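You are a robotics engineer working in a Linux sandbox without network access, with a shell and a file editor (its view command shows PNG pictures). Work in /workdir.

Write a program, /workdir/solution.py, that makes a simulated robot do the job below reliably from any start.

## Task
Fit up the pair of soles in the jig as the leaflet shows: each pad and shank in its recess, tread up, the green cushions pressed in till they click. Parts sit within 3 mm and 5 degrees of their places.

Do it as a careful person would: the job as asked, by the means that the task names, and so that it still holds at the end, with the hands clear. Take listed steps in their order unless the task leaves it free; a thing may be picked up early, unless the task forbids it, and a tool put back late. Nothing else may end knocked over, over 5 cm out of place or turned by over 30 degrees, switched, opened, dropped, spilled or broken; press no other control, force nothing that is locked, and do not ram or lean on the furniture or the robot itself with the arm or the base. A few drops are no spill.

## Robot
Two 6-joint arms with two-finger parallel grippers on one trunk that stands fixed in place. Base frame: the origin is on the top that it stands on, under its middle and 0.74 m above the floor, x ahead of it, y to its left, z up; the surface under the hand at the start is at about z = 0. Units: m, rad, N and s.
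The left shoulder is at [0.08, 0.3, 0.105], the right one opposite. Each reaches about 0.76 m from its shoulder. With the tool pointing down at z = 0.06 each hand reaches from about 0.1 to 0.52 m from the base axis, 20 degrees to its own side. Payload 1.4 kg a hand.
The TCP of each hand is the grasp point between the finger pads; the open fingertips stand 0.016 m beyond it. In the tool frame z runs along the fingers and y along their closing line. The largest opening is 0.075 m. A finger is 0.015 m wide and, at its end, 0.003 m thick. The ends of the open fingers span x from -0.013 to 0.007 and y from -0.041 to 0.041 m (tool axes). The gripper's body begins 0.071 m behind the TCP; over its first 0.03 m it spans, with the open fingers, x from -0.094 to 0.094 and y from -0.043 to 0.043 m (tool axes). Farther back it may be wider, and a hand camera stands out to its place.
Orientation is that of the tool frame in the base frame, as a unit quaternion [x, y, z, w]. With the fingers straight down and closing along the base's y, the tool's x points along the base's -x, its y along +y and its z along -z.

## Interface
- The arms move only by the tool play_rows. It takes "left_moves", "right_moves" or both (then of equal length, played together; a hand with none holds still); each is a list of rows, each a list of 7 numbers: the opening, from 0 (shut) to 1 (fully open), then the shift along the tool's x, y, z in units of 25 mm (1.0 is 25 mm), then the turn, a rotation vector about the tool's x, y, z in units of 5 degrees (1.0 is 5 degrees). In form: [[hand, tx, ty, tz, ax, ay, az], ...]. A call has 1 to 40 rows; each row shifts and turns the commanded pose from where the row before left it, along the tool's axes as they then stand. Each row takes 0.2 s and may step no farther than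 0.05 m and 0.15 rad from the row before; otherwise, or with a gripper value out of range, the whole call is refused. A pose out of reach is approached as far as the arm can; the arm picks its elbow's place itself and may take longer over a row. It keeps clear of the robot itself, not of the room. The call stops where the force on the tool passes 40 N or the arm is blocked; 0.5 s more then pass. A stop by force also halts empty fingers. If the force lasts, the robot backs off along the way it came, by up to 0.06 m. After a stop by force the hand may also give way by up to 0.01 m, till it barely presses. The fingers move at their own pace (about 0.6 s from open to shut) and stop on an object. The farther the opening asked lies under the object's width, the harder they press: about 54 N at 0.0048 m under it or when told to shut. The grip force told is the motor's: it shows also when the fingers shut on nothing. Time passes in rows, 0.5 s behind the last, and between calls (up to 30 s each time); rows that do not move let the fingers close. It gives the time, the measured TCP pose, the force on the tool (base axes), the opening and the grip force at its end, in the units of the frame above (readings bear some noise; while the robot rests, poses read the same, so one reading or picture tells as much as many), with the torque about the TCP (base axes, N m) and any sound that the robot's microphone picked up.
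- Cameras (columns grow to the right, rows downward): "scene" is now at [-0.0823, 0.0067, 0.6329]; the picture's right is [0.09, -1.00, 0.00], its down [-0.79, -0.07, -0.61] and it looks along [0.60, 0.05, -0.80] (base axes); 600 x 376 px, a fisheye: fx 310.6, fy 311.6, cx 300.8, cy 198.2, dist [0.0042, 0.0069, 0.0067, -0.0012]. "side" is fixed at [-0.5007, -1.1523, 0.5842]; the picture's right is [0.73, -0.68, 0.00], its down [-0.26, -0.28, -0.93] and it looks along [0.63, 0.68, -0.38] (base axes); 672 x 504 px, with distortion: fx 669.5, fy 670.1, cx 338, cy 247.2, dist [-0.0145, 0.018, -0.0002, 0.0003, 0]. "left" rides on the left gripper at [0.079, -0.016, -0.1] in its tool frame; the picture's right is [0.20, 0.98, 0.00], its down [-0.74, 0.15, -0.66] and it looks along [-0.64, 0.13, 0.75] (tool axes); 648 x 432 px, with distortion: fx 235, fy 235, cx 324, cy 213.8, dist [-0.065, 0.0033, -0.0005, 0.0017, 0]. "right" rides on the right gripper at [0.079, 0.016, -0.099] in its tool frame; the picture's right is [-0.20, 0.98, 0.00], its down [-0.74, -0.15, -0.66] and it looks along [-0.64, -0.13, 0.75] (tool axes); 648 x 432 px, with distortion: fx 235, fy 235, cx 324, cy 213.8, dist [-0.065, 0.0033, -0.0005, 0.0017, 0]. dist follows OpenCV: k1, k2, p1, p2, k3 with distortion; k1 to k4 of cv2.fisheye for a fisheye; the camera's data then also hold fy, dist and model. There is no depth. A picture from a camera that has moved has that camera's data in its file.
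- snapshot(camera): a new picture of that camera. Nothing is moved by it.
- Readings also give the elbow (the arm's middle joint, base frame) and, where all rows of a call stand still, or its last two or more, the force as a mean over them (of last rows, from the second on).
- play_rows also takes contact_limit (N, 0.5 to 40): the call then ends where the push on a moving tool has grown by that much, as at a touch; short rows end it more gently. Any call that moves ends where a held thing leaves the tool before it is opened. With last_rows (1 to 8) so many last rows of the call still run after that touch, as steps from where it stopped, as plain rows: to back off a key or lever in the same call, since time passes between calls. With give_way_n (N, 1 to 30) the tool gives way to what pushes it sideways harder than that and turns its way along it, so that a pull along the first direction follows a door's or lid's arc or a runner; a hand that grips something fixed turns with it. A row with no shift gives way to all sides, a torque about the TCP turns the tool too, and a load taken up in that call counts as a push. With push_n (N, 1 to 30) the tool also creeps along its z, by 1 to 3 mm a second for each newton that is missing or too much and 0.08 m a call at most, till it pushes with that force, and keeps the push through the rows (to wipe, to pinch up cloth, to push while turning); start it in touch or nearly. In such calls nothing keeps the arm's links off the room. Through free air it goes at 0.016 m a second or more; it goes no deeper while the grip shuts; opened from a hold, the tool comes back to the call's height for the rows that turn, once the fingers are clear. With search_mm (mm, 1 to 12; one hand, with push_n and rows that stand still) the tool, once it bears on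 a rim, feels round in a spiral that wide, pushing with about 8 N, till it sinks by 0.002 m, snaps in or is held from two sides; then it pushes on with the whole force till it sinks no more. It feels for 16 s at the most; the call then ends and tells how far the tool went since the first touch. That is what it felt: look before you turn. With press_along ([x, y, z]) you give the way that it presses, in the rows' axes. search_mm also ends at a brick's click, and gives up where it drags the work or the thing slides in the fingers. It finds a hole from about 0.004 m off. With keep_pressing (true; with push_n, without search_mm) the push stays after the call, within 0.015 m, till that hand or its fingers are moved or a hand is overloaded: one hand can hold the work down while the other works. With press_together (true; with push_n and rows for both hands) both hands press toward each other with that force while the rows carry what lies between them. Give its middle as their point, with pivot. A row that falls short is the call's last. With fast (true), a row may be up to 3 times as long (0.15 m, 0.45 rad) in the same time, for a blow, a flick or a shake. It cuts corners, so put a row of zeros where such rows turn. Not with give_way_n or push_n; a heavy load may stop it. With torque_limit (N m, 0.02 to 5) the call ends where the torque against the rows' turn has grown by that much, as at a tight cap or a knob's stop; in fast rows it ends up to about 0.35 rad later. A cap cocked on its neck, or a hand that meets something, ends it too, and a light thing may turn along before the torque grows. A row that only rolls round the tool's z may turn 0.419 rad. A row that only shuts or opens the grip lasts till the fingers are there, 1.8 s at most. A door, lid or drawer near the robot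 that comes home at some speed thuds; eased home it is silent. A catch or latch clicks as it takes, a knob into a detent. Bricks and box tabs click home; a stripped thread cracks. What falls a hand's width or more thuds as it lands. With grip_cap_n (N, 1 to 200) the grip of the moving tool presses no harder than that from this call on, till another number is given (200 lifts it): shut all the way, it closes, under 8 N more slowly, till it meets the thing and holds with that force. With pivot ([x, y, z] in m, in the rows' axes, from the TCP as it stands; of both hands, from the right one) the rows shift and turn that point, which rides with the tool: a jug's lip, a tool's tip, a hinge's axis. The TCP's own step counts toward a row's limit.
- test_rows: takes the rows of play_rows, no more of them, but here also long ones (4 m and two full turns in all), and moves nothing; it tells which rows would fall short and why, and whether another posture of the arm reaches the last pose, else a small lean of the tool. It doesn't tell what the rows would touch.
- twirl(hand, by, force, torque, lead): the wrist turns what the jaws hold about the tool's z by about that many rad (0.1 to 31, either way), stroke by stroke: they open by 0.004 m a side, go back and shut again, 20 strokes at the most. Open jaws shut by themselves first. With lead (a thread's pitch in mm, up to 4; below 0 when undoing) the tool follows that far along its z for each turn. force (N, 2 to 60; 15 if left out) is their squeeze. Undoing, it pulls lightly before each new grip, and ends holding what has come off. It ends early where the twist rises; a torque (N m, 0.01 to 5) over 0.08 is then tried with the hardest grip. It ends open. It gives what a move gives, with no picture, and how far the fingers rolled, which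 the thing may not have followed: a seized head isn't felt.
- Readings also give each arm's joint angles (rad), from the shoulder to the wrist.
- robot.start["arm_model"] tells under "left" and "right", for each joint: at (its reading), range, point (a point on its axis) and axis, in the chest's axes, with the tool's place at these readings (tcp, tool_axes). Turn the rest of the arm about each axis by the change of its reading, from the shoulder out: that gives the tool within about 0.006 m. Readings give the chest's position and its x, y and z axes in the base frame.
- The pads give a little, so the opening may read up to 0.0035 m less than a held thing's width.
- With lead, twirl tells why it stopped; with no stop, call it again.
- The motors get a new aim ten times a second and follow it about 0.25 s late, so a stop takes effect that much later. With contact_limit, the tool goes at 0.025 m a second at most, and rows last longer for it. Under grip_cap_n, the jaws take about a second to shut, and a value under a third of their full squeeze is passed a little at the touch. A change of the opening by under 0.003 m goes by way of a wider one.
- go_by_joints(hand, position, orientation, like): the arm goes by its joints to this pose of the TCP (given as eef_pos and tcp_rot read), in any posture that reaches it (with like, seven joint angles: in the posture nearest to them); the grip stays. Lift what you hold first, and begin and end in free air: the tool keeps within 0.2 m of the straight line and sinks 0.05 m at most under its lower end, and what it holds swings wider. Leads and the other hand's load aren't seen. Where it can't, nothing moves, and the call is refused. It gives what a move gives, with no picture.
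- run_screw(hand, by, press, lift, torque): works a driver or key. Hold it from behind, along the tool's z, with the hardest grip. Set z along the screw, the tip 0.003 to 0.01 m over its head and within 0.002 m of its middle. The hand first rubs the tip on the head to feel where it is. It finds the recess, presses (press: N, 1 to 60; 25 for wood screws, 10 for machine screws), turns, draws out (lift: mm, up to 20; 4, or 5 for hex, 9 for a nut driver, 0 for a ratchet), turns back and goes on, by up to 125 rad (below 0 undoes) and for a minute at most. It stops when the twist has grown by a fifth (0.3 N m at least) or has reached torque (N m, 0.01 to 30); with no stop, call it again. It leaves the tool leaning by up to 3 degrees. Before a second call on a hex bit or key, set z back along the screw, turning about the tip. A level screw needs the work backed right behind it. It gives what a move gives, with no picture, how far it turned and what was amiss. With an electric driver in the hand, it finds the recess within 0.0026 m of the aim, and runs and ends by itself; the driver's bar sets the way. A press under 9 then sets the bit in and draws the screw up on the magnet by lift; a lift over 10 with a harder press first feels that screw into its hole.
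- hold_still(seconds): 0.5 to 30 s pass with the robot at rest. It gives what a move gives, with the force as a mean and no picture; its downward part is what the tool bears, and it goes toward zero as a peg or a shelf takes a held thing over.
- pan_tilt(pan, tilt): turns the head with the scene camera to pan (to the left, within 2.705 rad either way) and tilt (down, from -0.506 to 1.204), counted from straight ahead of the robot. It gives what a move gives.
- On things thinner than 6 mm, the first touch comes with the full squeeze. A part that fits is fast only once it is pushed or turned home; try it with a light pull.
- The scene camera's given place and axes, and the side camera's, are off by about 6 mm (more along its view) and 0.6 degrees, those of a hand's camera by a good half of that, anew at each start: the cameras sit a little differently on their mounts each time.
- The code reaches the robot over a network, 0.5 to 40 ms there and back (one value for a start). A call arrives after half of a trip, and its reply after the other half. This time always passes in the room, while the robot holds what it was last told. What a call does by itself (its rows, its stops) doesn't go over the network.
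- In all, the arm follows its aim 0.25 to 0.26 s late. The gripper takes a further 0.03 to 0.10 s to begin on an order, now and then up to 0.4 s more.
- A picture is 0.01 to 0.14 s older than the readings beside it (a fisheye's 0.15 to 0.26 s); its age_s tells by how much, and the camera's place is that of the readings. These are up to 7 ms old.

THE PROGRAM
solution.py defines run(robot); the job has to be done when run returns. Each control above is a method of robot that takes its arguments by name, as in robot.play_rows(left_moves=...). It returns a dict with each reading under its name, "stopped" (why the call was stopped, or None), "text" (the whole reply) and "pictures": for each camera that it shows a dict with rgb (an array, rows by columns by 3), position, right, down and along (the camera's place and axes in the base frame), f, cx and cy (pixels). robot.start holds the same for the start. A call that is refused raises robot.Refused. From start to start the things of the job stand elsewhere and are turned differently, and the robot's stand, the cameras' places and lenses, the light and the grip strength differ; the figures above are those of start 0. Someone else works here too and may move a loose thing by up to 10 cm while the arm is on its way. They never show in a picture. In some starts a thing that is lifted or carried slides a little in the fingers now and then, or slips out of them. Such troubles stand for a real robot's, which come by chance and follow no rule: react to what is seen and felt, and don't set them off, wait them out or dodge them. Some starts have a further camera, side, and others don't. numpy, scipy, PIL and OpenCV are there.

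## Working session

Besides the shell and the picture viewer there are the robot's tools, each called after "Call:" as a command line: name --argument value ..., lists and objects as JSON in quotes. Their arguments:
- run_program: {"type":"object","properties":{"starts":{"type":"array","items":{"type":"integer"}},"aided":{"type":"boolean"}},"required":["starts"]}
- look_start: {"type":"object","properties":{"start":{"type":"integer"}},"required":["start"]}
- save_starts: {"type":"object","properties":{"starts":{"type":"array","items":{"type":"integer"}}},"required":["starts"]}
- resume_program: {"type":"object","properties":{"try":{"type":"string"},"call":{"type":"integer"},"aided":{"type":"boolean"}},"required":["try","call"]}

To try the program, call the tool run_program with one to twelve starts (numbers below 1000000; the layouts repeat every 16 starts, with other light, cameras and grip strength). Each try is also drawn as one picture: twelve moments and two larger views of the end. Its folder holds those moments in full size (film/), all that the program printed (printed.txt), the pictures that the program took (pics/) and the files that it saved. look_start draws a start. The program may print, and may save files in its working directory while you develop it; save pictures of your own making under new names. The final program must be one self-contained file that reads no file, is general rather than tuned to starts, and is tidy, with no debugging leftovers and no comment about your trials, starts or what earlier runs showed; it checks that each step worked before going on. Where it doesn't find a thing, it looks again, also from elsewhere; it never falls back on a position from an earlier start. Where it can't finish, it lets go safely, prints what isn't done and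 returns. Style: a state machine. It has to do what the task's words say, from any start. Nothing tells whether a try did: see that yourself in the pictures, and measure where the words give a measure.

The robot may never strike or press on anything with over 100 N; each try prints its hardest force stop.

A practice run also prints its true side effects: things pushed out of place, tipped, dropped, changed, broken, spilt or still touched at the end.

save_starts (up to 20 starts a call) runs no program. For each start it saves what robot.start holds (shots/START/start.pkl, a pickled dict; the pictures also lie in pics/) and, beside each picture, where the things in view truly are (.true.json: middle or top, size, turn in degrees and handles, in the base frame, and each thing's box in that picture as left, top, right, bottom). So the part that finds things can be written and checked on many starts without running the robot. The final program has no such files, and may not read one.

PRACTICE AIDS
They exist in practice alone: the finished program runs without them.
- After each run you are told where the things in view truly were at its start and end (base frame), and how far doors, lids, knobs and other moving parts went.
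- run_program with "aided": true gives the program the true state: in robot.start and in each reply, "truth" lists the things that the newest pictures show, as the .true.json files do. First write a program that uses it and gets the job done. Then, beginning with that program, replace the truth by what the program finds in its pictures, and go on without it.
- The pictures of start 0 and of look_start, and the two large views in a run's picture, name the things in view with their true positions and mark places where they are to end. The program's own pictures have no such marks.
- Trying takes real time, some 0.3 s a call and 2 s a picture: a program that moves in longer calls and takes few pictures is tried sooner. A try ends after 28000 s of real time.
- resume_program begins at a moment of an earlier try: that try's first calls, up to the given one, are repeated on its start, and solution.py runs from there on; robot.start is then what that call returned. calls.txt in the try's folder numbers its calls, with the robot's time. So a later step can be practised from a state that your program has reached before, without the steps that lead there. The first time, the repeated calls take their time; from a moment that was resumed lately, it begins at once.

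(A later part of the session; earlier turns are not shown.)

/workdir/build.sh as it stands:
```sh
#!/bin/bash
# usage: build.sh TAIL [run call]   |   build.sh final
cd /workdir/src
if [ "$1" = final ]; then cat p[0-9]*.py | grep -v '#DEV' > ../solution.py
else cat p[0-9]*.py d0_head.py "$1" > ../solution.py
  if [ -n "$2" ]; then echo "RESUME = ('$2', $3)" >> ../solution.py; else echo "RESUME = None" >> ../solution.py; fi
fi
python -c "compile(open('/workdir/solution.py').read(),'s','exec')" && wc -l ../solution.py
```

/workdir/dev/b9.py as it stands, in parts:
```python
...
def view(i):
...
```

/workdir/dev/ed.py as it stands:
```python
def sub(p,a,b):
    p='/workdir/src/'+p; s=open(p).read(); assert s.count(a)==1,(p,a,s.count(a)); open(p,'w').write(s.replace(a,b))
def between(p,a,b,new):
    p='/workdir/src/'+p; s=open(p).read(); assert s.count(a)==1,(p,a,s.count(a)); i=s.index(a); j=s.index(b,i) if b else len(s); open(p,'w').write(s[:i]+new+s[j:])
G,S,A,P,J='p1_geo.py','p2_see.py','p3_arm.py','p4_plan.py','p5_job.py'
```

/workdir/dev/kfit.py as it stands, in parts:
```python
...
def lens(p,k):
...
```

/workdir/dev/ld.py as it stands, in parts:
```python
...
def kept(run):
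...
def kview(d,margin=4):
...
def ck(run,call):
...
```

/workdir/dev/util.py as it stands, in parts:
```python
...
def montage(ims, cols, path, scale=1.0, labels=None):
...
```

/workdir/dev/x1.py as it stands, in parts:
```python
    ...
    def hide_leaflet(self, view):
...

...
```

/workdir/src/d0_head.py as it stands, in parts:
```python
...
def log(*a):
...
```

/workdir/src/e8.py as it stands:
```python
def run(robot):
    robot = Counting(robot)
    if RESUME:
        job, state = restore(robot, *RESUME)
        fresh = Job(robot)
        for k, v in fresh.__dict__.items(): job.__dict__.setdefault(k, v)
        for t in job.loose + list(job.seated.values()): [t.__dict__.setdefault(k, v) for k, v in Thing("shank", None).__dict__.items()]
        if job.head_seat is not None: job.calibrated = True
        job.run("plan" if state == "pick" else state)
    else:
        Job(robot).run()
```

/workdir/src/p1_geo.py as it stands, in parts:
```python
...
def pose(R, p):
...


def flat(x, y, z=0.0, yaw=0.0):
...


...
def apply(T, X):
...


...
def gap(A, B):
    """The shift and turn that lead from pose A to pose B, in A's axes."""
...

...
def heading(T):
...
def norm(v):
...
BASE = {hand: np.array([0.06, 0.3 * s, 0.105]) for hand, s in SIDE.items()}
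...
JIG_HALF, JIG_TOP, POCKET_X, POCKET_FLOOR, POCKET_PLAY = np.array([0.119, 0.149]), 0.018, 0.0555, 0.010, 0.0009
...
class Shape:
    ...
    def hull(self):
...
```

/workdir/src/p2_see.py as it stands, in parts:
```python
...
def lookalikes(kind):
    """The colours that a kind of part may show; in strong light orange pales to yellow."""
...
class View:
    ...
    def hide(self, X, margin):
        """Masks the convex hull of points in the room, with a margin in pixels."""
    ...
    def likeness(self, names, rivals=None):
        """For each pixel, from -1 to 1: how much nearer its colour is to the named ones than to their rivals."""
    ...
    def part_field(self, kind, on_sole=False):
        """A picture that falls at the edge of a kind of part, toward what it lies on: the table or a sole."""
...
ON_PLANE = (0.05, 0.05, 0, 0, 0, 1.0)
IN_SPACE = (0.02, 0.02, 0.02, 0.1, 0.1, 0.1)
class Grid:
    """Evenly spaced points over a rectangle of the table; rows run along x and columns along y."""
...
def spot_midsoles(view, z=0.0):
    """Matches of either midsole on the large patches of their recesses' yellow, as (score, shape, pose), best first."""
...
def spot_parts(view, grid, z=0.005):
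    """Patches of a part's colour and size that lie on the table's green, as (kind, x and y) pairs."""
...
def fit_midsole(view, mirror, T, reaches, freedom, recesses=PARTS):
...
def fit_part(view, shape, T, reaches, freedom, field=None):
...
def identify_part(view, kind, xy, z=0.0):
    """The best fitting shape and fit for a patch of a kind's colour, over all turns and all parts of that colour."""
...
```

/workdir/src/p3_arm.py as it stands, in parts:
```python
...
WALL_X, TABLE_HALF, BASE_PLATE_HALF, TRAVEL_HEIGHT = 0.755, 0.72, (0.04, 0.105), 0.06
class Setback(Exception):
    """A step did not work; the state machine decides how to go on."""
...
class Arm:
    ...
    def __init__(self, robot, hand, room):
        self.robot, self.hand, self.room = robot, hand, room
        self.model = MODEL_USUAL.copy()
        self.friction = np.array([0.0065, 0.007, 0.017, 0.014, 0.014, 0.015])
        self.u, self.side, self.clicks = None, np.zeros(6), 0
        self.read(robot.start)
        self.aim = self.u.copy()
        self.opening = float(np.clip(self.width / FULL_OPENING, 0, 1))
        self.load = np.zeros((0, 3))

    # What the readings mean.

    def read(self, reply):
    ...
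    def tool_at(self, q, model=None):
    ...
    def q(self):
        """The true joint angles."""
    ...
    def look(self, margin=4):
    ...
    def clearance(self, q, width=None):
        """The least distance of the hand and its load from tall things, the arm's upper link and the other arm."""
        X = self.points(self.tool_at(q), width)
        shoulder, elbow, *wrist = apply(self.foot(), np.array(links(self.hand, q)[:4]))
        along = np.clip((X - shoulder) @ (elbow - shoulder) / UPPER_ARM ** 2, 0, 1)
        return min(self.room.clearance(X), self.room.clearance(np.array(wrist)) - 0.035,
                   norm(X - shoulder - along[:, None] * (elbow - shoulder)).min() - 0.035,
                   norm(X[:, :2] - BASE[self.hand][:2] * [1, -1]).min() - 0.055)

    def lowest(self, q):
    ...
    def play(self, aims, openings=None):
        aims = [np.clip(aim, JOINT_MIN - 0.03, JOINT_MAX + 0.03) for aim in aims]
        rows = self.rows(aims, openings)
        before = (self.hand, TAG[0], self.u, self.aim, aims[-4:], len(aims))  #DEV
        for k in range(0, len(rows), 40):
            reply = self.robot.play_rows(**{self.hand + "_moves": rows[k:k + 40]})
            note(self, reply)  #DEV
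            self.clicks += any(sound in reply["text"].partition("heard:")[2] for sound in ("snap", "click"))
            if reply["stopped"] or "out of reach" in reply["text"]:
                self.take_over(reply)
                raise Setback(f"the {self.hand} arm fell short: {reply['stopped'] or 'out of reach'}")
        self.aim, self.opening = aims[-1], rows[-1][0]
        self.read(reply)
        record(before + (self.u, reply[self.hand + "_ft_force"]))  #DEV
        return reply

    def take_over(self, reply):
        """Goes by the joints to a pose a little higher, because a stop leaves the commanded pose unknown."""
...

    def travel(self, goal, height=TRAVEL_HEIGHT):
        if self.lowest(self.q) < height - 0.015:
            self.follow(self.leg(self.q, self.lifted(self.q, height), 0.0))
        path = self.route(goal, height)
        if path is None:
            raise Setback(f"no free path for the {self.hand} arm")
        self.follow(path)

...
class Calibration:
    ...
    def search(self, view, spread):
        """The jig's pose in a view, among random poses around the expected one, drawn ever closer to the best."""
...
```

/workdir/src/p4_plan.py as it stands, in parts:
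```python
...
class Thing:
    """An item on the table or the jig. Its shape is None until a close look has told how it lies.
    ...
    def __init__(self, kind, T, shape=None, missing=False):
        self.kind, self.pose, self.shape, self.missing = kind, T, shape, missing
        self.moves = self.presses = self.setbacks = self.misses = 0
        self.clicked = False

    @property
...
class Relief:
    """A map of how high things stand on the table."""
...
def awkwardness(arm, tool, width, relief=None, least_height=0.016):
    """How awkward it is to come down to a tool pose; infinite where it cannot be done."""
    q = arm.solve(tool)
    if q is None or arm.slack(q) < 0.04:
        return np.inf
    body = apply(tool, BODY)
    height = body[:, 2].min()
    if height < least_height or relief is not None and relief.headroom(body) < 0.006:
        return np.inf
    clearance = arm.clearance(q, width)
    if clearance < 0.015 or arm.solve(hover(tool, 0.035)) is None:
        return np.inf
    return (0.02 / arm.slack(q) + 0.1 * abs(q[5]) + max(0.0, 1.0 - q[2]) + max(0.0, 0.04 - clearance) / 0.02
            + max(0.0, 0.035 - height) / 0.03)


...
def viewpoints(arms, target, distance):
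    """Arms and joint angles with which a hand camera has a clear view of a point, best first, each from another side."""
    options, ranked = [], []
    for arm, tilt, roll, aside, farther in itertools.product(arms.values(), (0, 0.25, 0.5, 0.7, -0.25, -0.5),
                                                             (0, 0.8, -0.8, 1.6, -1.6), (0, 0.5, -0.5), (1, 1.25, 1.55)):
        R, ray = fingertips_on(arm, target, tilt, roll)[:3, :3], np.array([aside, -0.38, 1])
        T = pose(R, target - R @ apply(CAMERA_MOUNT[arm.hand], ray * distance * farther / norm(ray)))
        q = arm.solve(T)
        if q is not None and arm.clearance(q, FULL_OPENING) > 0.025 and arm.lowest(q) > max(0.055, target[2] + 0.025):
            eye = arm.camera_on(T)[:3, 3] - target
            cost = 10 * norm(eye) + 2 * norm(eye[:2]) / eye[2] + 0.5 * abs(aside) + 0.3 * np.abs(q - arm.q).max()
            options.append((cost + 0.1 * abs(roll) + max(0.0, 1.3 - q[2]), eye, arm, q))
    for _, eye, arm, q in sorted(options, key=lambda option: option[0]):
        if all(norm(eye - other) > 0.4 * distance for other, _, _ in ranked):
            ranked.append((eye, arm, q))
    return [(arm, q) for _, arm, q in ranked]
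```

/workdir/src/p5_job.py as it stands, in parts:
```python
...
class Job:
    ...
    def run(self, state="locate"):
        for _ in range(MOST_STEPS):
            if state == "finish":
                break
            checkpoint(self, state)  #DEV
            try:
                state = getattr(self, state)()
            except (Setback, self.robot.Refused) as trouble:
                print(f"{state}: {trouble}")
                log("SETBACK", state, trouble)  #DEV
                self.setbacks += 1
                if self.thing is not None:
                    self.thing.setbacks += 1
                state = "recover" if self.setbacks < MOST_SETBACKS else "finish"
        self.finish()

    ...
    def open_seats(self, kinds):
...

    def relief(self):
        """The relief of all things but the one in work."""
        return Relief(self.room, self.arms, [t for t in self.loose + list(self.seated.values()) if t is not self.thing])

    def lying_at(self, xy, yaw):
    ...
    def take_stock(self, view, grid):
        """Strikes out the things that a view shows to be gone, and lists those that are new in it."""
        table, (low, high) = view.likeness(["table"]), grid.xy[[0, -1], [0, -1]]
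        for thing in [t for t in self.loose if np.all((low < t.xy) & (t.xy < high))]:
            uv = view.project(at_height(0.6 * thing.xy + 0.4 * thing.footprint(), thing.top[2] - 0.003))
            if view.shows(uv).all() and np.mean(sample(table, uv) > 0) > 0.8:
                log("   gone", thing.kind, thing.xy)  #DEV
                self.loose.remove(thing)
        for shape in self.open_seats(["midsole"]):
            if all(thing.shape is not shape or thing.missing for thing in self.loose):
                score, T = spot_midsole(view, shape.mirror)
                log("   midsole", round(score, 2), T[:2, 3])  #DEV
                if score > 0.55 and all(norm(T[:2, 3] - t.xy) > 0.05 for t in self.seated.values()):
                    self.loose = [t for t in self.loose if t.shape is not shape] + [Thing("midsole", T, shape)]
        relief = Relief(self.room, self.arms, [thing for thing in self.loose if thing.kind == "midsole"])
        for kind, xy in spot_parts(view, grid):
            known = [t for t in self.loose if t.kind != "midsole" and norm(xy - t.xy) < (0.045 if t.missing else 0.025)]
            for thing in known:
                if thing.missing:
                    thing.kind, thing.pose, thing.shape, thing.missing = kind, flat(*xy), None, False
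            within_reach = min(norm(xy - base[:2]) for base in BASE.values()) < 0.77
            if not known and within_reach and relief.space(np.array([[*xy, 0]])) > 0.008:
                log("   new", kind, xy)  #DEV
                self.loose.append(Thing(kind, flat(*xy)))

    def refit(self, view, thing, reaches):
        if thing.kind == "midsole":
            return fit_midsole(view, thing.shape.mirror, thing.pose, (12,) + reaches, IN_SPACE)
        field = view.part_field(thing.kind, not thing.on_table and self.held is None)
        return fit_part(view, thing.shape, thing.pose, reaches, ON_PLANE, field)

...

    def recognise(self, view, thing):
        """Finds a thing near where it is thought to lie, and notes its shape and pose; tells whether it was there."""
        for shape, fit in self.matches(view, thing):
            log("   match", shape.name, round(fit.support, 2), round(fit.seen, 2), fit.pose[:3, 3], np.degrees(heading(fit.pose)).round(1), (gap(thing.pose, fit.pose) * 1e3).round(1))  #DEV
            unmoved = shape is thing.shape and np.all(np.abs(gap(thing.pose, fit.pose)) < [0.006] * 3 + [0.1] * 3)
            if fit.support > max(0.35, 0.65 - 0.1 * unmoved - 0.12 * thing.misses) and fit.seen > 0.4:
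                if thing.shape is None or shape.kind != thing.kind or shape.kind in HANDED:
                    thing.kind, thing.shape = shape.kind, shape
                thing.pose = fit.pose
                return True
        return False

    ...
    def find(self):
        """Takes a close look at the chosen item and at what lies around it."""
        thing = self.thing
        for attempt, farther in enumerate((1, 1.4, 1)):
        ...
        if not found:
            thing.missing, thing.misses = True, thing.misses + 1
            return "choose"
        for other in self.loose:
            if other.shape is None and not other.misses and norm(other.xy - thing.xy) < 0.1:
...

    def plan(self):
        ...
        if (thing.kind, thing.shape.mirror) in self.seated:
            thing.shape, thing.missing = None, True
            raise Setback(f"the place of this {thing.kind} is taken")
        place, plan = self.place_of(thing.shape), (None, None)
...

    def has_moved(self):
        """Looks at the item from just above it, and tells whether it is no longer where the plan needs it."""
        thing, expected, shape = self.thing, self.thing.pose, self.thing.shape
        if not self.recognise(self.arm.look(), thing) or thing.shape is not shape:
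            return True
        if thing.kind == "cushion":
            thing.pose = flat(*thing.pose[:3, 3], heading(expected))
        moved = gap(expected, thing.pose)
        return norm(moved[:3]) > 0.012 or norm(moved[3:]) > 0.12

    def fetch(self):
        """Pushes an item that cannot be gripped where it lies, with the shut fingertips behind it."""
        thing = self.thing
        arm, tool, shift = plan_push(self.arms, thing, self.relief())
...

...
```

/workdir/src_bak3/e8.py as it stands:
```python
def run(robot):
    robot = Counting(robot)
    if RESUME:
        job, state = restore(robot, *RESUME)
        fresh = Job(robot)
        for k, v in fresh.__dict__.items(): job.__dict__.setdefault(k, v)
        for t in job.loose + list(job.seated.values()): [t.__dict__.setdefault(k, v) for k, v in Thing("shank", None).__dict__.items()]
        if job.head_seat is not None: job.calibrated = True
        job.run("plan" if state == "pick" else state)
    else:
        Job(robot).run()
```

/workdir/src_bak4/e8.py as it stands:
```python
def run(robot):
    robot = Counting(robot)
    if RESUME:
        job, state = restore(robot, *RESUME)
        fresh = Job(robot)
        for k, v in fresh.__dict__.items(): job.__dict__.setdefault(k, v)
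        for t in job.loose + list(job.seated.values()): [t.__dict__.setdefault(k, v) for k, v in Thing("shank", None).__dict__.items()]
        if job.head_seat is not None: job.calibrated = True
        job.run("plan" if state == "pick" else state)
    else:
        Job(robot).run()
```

```bash
cd /workdir/dev; cat > x2.py <<'EOF'
from ed import *
# --- arm: shunned poses
sub(A,'''        self.load = np.zeros((0, 3))

    # What the readings mean.''','''        self.load = np.zeros((0, 3))
        self.goal, self.failures = self.tool, []

    # What the readings mean.''')
sub(A,'''norm(X[:, :2] - BASE[self.hand][:2] * [1, -1]).min() - 0.055)
''','''norm(X[:, :2] - BASE[self.hand][:2] * [1, -1]).min() - 0.08)

    def shun(self, weight):
        """Notes that the work went wrong at the goal of the last journey."""
        self.failures.append((self.goal, weight))

    def aversion(self, T):
        """How much has gone wrong near a tool pose; infinite where that is too much to try it again."""
        total = sum(weight for goal, weight in self.failures
                    if norm((T - goal)[:2, 3]) < 0.035 and norm(gap(goal, T)[3:]) < 0.25)
        return total if total < 4 else np.inf
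''')
sub(A,'''                self.take_over(reply)
                raise Setback(''','''                self.shun(0 if reply["stopped"] else 4)
                self.take_over(reply)
                raise Setback(''')
sub(A,'''    def travel(self, goal, height=TRAVEL_HEIGHT):
''','''    def travel(self, goal, height=TRAVEL_HEIGHT):
        self.goal = self.tool_at(goal)
''')
sub(P,'''            + max(0.0, 0.035 - height) / 0.03)
''','''            + max(0.0, 0.035 - height) / 0.03 + arm.aversion(tool))
''')
sub(P,'''max(0.0, 1.3 - q[2]), eye, arm, q))''','''max(0.0, 1.3 - q[2]) + arm.aversion(T), eye, arm, q))''')
sub(J,'''                self.setbacks += 1
                if self.thing''','''                self.setbacks += 1
                self.arm.shun(1.2)
                if self.thing''')
# --- midsoles
between(J,'''        for shape in self.open_seats(["midsole"]):
            if all(thing.shape is not shape''','''        relief = Relief(self.room, self.arms, [thing for thing in self.loose if thing.kind == "midsole"])''','''        soles = [thing.xy for thing in self.everything() if thing.kind == "midsole"]
        for score, shape, T in spot_midsoles(view) if len(soles) < 2 else []:
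            if score > 0.3 and len(soles) < 2 and all(norm(T[:2, 3] - xy) > 0.06 for xy in soles):
                log("   midsole", round(score, 2), T[:2, 3])  #DEV
                soles.append(T[:2, 3])
                self.loose.append(Thing("midsole", T, shape))
''')
sub(J,'''        table, (low, high) = view.likeness(["table"]), grid.xy[[0, -1], [0, -1]]
''','''        self.room.hide_leaflet(view)
        table, (low, high) = view.likeness(["table"]), grid.xy[[0, -1], [0, -1]]
''')
sub(J,'''    def relief(self):
        """The relief of all things but the one in work."""
        return Relief(self.room, self.arms, [t for t in self.loose + list(self.seated.values()) if t is not self.thing])
''','''    def everything(self):
        return self.loose + list(self.seated.values())

    def relief(self):
        """The relief of all things but the one in work."""
        return Relief(self.room, self.arms, [thing for thing in self.everything() if thing is not self.thing])

    def lose(self, thing):
        """Notes that a thing was not found where it was thought to lie."""
        thing.missing, thing.misses = True, thing.misses + 1
        if thing.kind == "midsole" and thing in self.loose:
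            self.loose.remove(thing)
''')
between(J,'''        if thing.kind == "midsole":
            for other in self.seated.values():
                view.hide(apply(other.pose''','''    def recognise(''','''        others = [t.xy for t in self.loose if t is not thing and (t.kind == "midsole") == (thing.kind == "midsole")]

        def unclaimed(xy, radius):
            return all(norm(xy - other) > min(radius, norm(xy - thing.xy)) for other in others)

        if thing.kind == "midsole":
            self.room.hide_leaflet(view)
            for other in self.seated.values():
                view.hide(apply(other.pose, other.shape.hull()), 2)
            for z in (0.0, JIG_TOP):
                for score, shape, T in spot_midsoles(view, z):
                    if score > 0.3 and unclaimed(T[:2, 3], 0.06):
                        yield shape, fit_midsole(view, shape.mirror, T, (12, 8, 6, 4, 2, 2), IN_SPACE)
            return
        if not thing.on_table:
            yield identify_part(view, thing.kind, thing.xy, thing.pose[2, 3])
        spots = [xy for kind, xy in spot_parts(view, Grid(thing.xy - 0.16, thing.xy + 0.16, 0.0015))
                 if lookalikes(kind) == lookalikes(thing.kind) and unclaimed(xy, 0.025)]
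        for xy in sorted(spots, key=lambda xy: norm(xy - thing.xy))[:3]:
            yield identify_part(view, thing.kind, xy)

''')
sub(J,'''                thing.pose = fit.pose
                return True
''','''                thing.pose, thing.support = fit.pose, fit.support
                return True
''')
sub(P,'''        self.clicked = False
''','''        self.support, self.clicked = 0.0, False
''')
sub(J,'''            thing.missing, thing.misses = True, thing.misses + 1
            return "choose"
''','''            self.lose(thing)
            return "choose"
''')
sub(J,'''            thing.shape, thing.missing = None, True
            raise''','''            thing.shape = None
            self.lose(thing)
            raise''')
between(J,'''    def has_moved(self):''','''    def fetch(self):''','''    def has_moved(self):
        """Looks at the item from just above it, and tells whether it is no longer where the plan needs it."""
        thing, expected, shape, support = self.thing, self.thing.pose, self.thing.shape, self.thing.support
        found = self.recognise(self.arm.look(), thing) and thing.shape is shape
        if thing.kind == "cushion" or thing.support < support - 0.12 and norm(gap(expected, thing.pose)[3:]) < 0.35:
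            thing.pose = flat(*thing.pose[:3, 3], heading(expected)) if thing.kind != "midsole" else thing.pose
        moved = gap(expected, thing.pose)
        if found and norm(moved[:3]) < 0.012 and norm(moved[3:]) < 0.12:
            return False
        self.arm.shun(1)
        return True

''')
EOF
python x2.py; cd ..; ./build.sh e8.py; cd dev; timeout 550 python t_plan.py 8 1 4
```

```text
2082 ../solution.py
8 jig [0.37  0.032] -90.0
    mid v20 r0 l0 2s | mid v19 l0 0s | sha v21 l0 l0 m2.5/4 1s | sha v15 r-30 r0 m2.4/4 1s | cus v15 l-20 m2.4/7 1s | cus v14 r-20 m2.5/7 2s | toe v24 r-20 m1.8/1 0s | toe[0.13 0.22] v14 DRAG(l 0.08 t0.45) r-30 l-10 m1.6/1 11s | inn v23 r-10 m4.9/3 0s | inn v19 l-10 m4.8/3 0s | out v21 l-20 m3.3/3 0s | out v17 r0 l0 m4.0/3 3s | hee v22 r0 m3.9/4 0s | hee v14 l-20 m4.4/4 0s
1 jig [0.37  0.032] -90.0
    mid v21 r0 0s | mid v20 l0 0s | sha v18 l0 m2.5/4 0s | sha v20 r0 r0 m2.4/4 2s | cus v15 l-10 m2.5/7 1s | cus v22 r0 m2.0/5 2s | toe v23 r-20 m1.8/1 0s | toe v22 l0 l-10 m1.6/1 1s | inn v19 r0 r-10 m4.9/3 2s | inn[0.15 0.26] v14 DRAG(l 0.07 t0.45) l0 l-10 m4.8/3 13s | out v17 l-20 m3.3/3 0s | out v20 r0 l0 m4.0/3 3s | hee v20 r0 m3.9/4 0s | hee v23 l0 m3.8/5 0s
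4 jig [ 0.37  -0.286] -90.0
    mid v8 r0 0s | mid v23 r0 0s | sha v15 l-30R r0 m2.6/6 1s | sha v15 r-30R r0 m2.4/6 1s | cus v21 r0 m2.0/7 1s | cus v19 r0 m1.9/7 1s | toe v15 r-30 r0 m1.4/1 1s | toe v27 r-20 m1.4/2 0s | inn[ 0.65 -0.66] v5 DRAG(r 0.08 t0.93) r-42 r0 m4.7/4 6s | inn v25 l0 r0 m4.6/4 2s | out v24 l0 r0 m4.0/4 3s | out v18 r0 m4.0/4 1s | hee v15 r-20 m4.4/2 0s | hee v28 l-10 r0 m3.8/5 2s
```

```bash
cd /workdir/dev; cat > x3.py <<'EOF'
from ed import *
sub(J,'''        if thing.kind == "cushion" or thing.support < support - 0.12 and norm(gap(expected, thing.pose)[3:]) < 0.35:
            thing.pose = flat(*thing.pose[:3, 3], heading(expected)) if thing.kind != "midsole" else thing.pose
''','''        poorer_view = thing.support < support - 0.12 and norm(gap(expected, thing.pose)[3:]) < 0.35
        if thing.kind == "cushion" or poorer_view and thing.kind != "midsole":
            thing.pose = flat(*thing.pose[:3, 3], heading(expected))
''')
EOF
python x3.py; cat t_held.py; cat > t_slide.py <<'EOF'
from ld import *
import re
def cases(runs):
  for run in runs:
   for r in sorted(glob.glob(f'/workdir/runs/{run}*')):
    r=r.split('/')[-1]; K=kept(r); L=open(f'/workdir/runs/{r}/log.txt').read().split('\n')
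    for n,l in enumerate(L):
        m=re.search(r'CK (\d+) place (.*)',l)
        if m and 'midsole' not in l:
            for l2 in L[n+1:n+6]:
                p=re.search(r'pic (\d+) place',l2)
                if p:
                    job,_=ck(r,int(m[1])); yield r,int(p[1]),K[int(p[1])],job; break
if __name__=='__main__':
  for r,i,d,job in cases(sys.argv[1:]):
    v=kview(d); sh=job.thing.shape; T=d['tool']@job.held
    out=[]
    for on in (True,False):
        f=fit_part(v,sh,T,(7,5,3,2,2),ON_PLANE,v.part_field(sh.kind,on))
        out.append('%.2f %.2f %s'%(f.support,f.seen,(gap(T,f.pose)*1e3)[[0,1,5]].round(1)))
    print(r,i,sh.name.ljust(16),' | '.join(o.ljust(34) for o in out))
EOF
python t_slide.py 023 022
```

```text
from ld import *
import re,collections
res=collections.defaultdict(list)
for run in sys.argv[1:]:
    K=kept(run); L=open(f'../runs/{run}/log.txt').read().split('\n')
    for i,l in enumerate(L):
        m=re.search(r'CK (\d+) place (.*)',l)
        if not m or 'midsole' in l: continue
        try: job,st=ck(run,int(m[1]))
        except Exception as e: continue
        if job.held is None: continue
        k=int(re.search(r'pic (\d+)',[x for x in L[i:i+6] if ' pic ' in x][0])[1]); d=K[k]; v=kview(d); th=job.thing
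        T=d['tool']@job.held; f=fit_part(v,th.shape,T,(7,5,3,2,2),ON_PLANE,v.part_field(th.kind,True)); e=gap(T,f.pose)
        res[th.kind].append('%s:%d %.2f (%.1f %.1f %.1f)'%(run[9:],k,f.support,e[0]*1e3,e[1]*1e3,np.degrees(e[5])))
for k,r in res.items(): print(k,' | '.join(r))
023_start24 50 right shank      0.46 0.58 [-0.2 -1.8 27.1]         | 0.57 0.58 [ 0.1 -0.2 12.1]        
023_start24 59 left shank       0.49 0.57 [-0.1 -0.2 -0.2]         | 0.87 0.57 [-0.1 -0.2 -6.9]        
023_start24 65 left cushion     0.41 0.66 [ 0.1  0.2 -0. ]         | 0.53 0.71 [ 1.3 -1.1 -0. ]        
023_start24 70 right cushion    0.40 0.78 [ 0.6  0.3 -0. ]         | 0.37 0.77 [ 0.7 -0.2 -0. ]        
023_start24 81 right outer pad  0.68 0.63 [ 0.2 -0.3 21.8]         | 0.80 0.64 [-0.  -0.1 15. ]        
023_start24 92 right heel pad   0.76 0.64 [0.  0.1 4.1]            | 0.56 0.63 [-0.2 -0.1 -4.2]        
023_start24 98 right inner pad  0.44 0.64 [ 0.5  0.6 56.3]         | 0.50 0.67 [ -0.3  -0.5 -12.8]     
023_start24 104 left toe pad     0.79 0.71 [ 0.2 -0.3 -3.1]         | 0.76 0.66 [ 1.1 -0.7 -7.1]        
023_start24 110 left inner pad   0.28 0.66 [ 0.2  0.  -3.2]         | 0.30 0.67 [ 0.3 -0.1 18.5]        
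023_start24 116 left heel pad    0.84 0.66 [-0.1  0.1 -7.7]         | 0.72 0.66 [-0.1  0.1 -7.5]        
023_start24 122 left outer pad   0.71 0.61 [-0.   0.2 19.2]         | 0.70 0.61 [-0.2 -0.1 39.1]        
023_start28 47 right shank      0.45 0.57 [  0.2  -1.5 -23.3]      | 0.70 0.56 [  0.   -0.1 -12.8]     
023_start28 60 left shank       0.49 0.59 [  0.1  -1.5 -28.5]      | 0.75 0.57 [ 0.2 -0.1 -8.1]        
023_start28 69 left cushion     0.53 0.62 [-1.5  0.3  0. ]         | 0.61 0.60 [ 1.6 -1.1  0. ]        
023_start28 79 right cushion    0.53 0.60 [-1.6  0.2 -0. ]         | 0.53 0.60 [-1.6 -0.4 -0. ]        
023_start28 86 right toe pad    0.81 0.58 [-0.  -0.4 34.3]         | 0.85 0.58 [0.6 0.2 1.4]           
023_start28 95 right heel pad   0.84 0.64 [ 0.  -0.  -3.8]         | 0.73 0.64 [ 0.2 -0.1 -2.6]        
023_start28 101 right inner pad  0.17 0.63 [ 0.8  0.  42.8]         | 0.25 0.61 [0.4 0.1 2.7]           
023_start28 110 left outer pad   0.53 0.56 [-0.5  0.2 12.5]         | 0.63 0.56 [-0.5 -0.2 24.5]        
023_start28 116 left inner pad   0.40 0.64 [ -0.7   0.4 -16.5]      | 0.44 0.64 [ -0.1   0.4 -10. ]     
023_start28 122 right outer pad  0.73 0.65 [ 0.1  0.2 -3. ]         | 0.77 0.66 [ -0.1  -0.  -12.5]     
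023_start28 130 left toe pad     0.60 0.65 [  0.   -1.1 -66.3]      | 0.73 0.71 [-0.4  0.1 -5. ]        
023_start28 203 left heel pad    0.80 0.60 [-0.   0.2 -1.1]         | 0.70 0.60 [-0.  -0.  -2.2]        
022_start0 47 right shank      0.54 0.61 [ -0.3  -2.  -44. ]      | 0.67 0.60 [ 0.2 -0.   2.2]        
022_start0 53 left shank       0.46 0.60 [  0.2  -1.8 -25. ]      | 0.69 0.60 [ 0.1 -0.2 -0.6]        
022_start0 59 left cushion     0.51 0.63 [-1.6  0.2 -0. ]         | 0.49 0.65 [-1.7 -0.1 -0. ]        
022_start0 64 right cushion    0.52 0.66 [ 0.6 -0.1  0. ]         | 0.61 0.68 [ 0.6 -0.7  0. ]        
022_start0 73 right cushion    0.46 0.63 [-1.6  0.   0. ]         | 0.52 0.65 [-1.7 -0.6  0. ]        
022_start0 118 right toe pad    0.86 0.57 [-0.1 -0.3 25.6]         | 0.85 0.57 [0.5 0.2 1.4]           
022_start0 127 left outer pad   0.72 0.64 [-0.1  0.2  9.6]         | 0.80 0.64 [0.1 0.  7.2]           
022_start0 136 left heel pad    0.67 0.62 [  -1.7    0.  -120.2]   | 0.66 0.61 [  -1.4   -0.1 -113.9]  
022_start0 145 right outer pad  0.61 0.60 [ 0.1  0.2 -5.9]         | 0.74 0.61 [-0.2  0.1 -2.6]        
022_start0 161 right heel pad   0.80 0.69 [-0.   0.2  0.4]         | 0.54 0.67 [ 0.1  0.2 13. ]        
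022_start0 176 left toe pad     0.79 0.61 [ -0.   -0.4 -36.6]      | 0.84 0.66 [-0.5  0.3 -0.1]        
022_start12 47 right shank      0.50 0.58 [ 0.1 -0.2 -3. ]         | 0.56 0.58 [ -0.2  -0.2 -13.2]     
022_start12 60 left heel pad    0.79 0.59 [ -0.2   0.1 -14.9]      | 0.69 0.59 [-0.1  0.1 -6.7]        
022_start12 69 right heel pad   0.79 0.67 [-0.1 -0.  -8.3]         | 0.79 0.67 [ 0.1 -0.  -0.5]        
022_start12 92 left shank       0.61 0.58 [-0.2 -0.6  0.9]         | 0.86 0.57 [-0.  -0.3  2.2]        
022_start12 101 left cushion     0.43 0.63 [-1.5  0.6 -0. ]         | 0.51 0.65 [-1.6  0.2 -0. ]        
022_start12 111 right cushion    0.49 0.69 [ 1.6 -0.1 -0. ]         | 0.54 0.69 [ 1.6 -0.4 -0. ]        
022_start12 121 right toe pad    0.78 0.57 [ 0.2 -0.5 21.7]         | 0.76 0.60 [  0.9  -0.1 -12.1]     
022_start12 130 left outer pad   0.63 0.63 [-0.2  0.2 -9.5]         | 0.74 0.64 [ 0.  -0.2 -4.8]        
022_start12 139 right outer pad  0.58 0.63 [0.1 0.  6.2]            | 0.72 0.63 [-0.2  0.2 -0.6]        
022_start12 148 left toe pad     0.77 0.64 [ 0.2 -0.   4.2]         | 0.77 0.61 [ 1.2 -0.5 -5. ]        
022_start2 52 right shank      0.49 0.58 [ 0.5 -1.4 37. ]         | 0.51 0.56 [ 0.2 -0.1 -8.8]        
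022_start2 61 left shank       0.45 0.57 [ 0.1 -0.8 -1.7]         | 0.78 0.55 [  0.1  -0.2 -16.4]     
022_start2 67 right cushion    0.47 0.65 [1.7 0.2 0. ]            | 0.63 0.66 [ 1.8 -0.2  0. ]        
022_start2 72 left cushion     0.43 0.58 [-1.4  0.3 -0. ]         | 0.48 0.60 [-1.7 -0.5 -0. ]        
022_start2 82 right heel pad   0.83 0.63 [-0.1  0.  -5.8]         | 0.71 0.64 [ 0.3 -0.3 17.5]        
022_start3 44 left shank       0.17 0.66 [ -2.8   1.7 169.1]      | 0.00 0.53 [-0. -0. -0.]           
022_start3 53 left shank       0.46 0.58 [ 0.  -0.4  4. ]         | 0.76 0.58 [ 0.1 -0.   6.6]        
022_start3 62 right shank      0.47 0.62 [ 0.1 -0.2 -2.1]         | 0.44 0.64 [ 0.1 -0.2 14.2]        
022_start3 68 right cushion    0.46 0.66 [1.7 0.1 0. ]            | 0.44 0.68 [-0.5 -0.8  0. ]        
022_start3 73 left cushion     0.40 0.75 [ 0.3 -0.   0. ]         | 0.39 0.77 [ 0.6 -0.7  0. ]        
022_start3 78 right outer pad  0.64 0.56 [  0.2   0.4 -20.5]      | 0.72 0.58 [  0.1   0.  -19.3]     
022_start3 95 right toe pad    0.84 0.62 [-0.2 -0.3  9.5]         | 0.83 0.64 [-0.8 -0.2 23.8]        
022_start3 104 right heel pad   0.80 0.69 [0.  0.1 1. ]            | 0.62 0.69 [-0.1  0.1  0.6]        
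```

```bash
cd /workdir/dev; cat > w12.py <<'EOF'
from ld import *
run=glob.glob(f'/workdir/runs/{sys.argv[1]}*')[0].split('/')[-1]
K=kept(run); ims=[]
for k in map(int,sys.argv[2:]):
    ims.append(cv2.resize(np.array(kview(K[k]).lens['rgb'])[130:330,200:460],None,fx=2,fy=2,interpolation=cv2.INTER_CUBIC))
montage(ims,2,'/workdir/v/a.png',1,labels=sys.argv[2:])
EOF
python w12.py 022_start0 135 136 58 59 52 53; grep -A14 "pic 135" ../runs/022_start0/log.txt | cut -c1-170
```

```text
[1136.9]    pic 135 pick
[1136.9]    held 0.87 0.58 [-0.4  1.1  0.  -0.  -0.   8.3] ([0.236, -0.355, 0.031], -81.0, 1, [0.025, 0.037]) 0.025216977722753223
[1136.9] CK 544 place left heel pad
[1142.1]    pic 136 place
[1142.1]    place 0.96 0.52 [ 1.5  0.9 -0.8  0.7  0.  -0.1]
[1144.7]    settle [-3.5  0.8 -5.5 -5.1  1.5  1.1]
[1145.4]    settle [-2.7  0.4 -5.4 -1.5  2.6  3.7]
[1146.2]    settle [-2.9  0.4 -4.9 -0.6  3.4  4.6]
[1146.9]    settle [-0.7 -0.7 -3.3 -1.1  7.5 -2.8]
[1157.5]    pic 137 place
[1157.5]    place 0.94 0.39 [ 0.4 -0.7 -0.5  1.  -0.5  4.2]
[1157.5] TRIAL left heel pad 270 [ -0.3  -0.    0.5   3.    3.2 -20.4] ([0.263, -0.228, 0.036], -92.0, 1, [0.03, 0.042])
[1160.0] CK 558 check left heel pad
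[1160.0]    pic 138 check
[1160.0]    place 0.97 0.64 [ 1.4  0.7 -0.6  0.5 -0.2  5.3]
```

View /workdir/v/a.png

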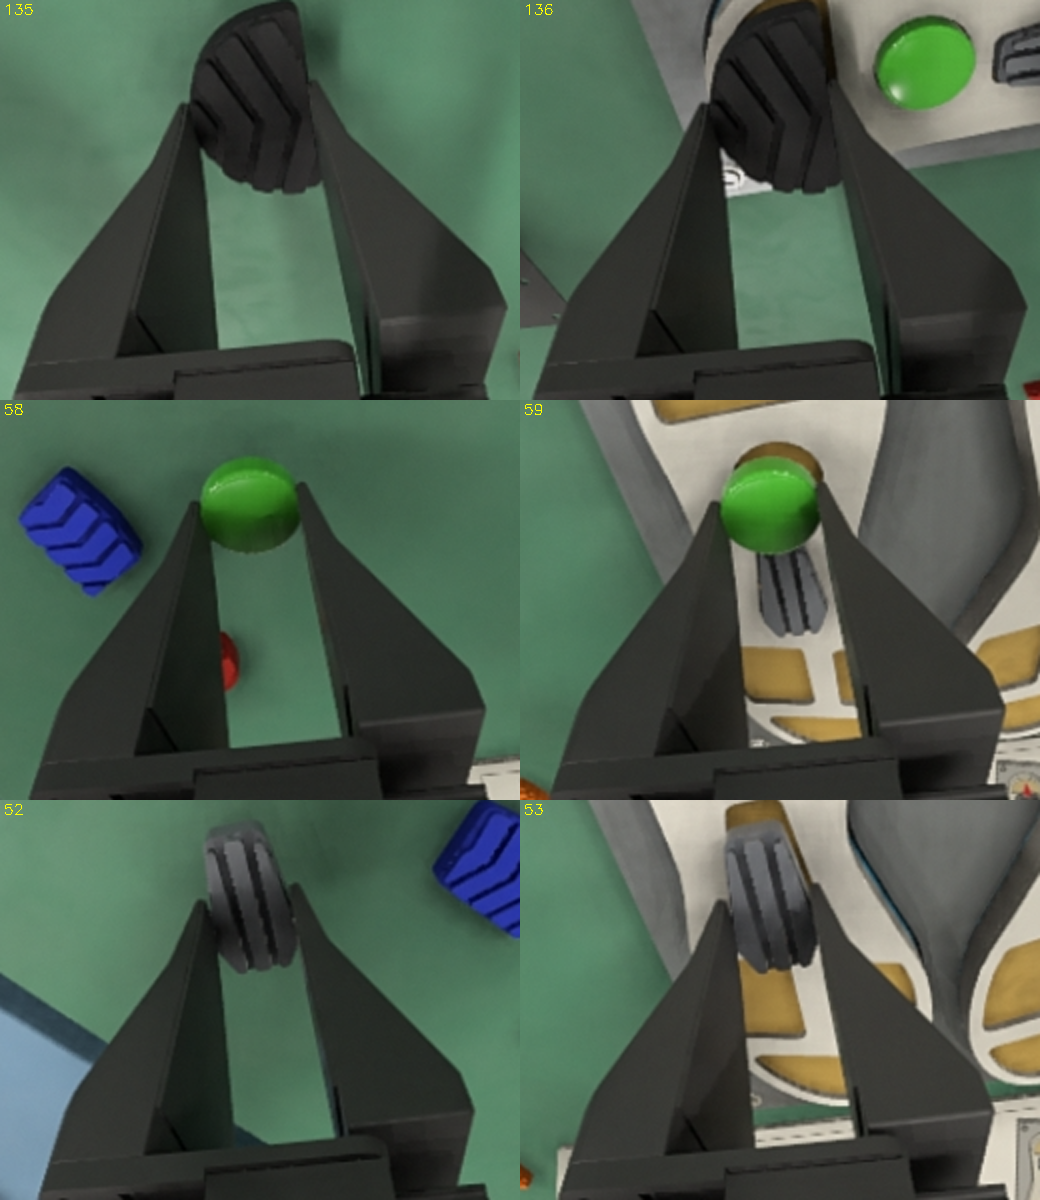

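```bash
cd /workdir; ./build.sh e8.py
```

```text
2083 ../solution.py
```

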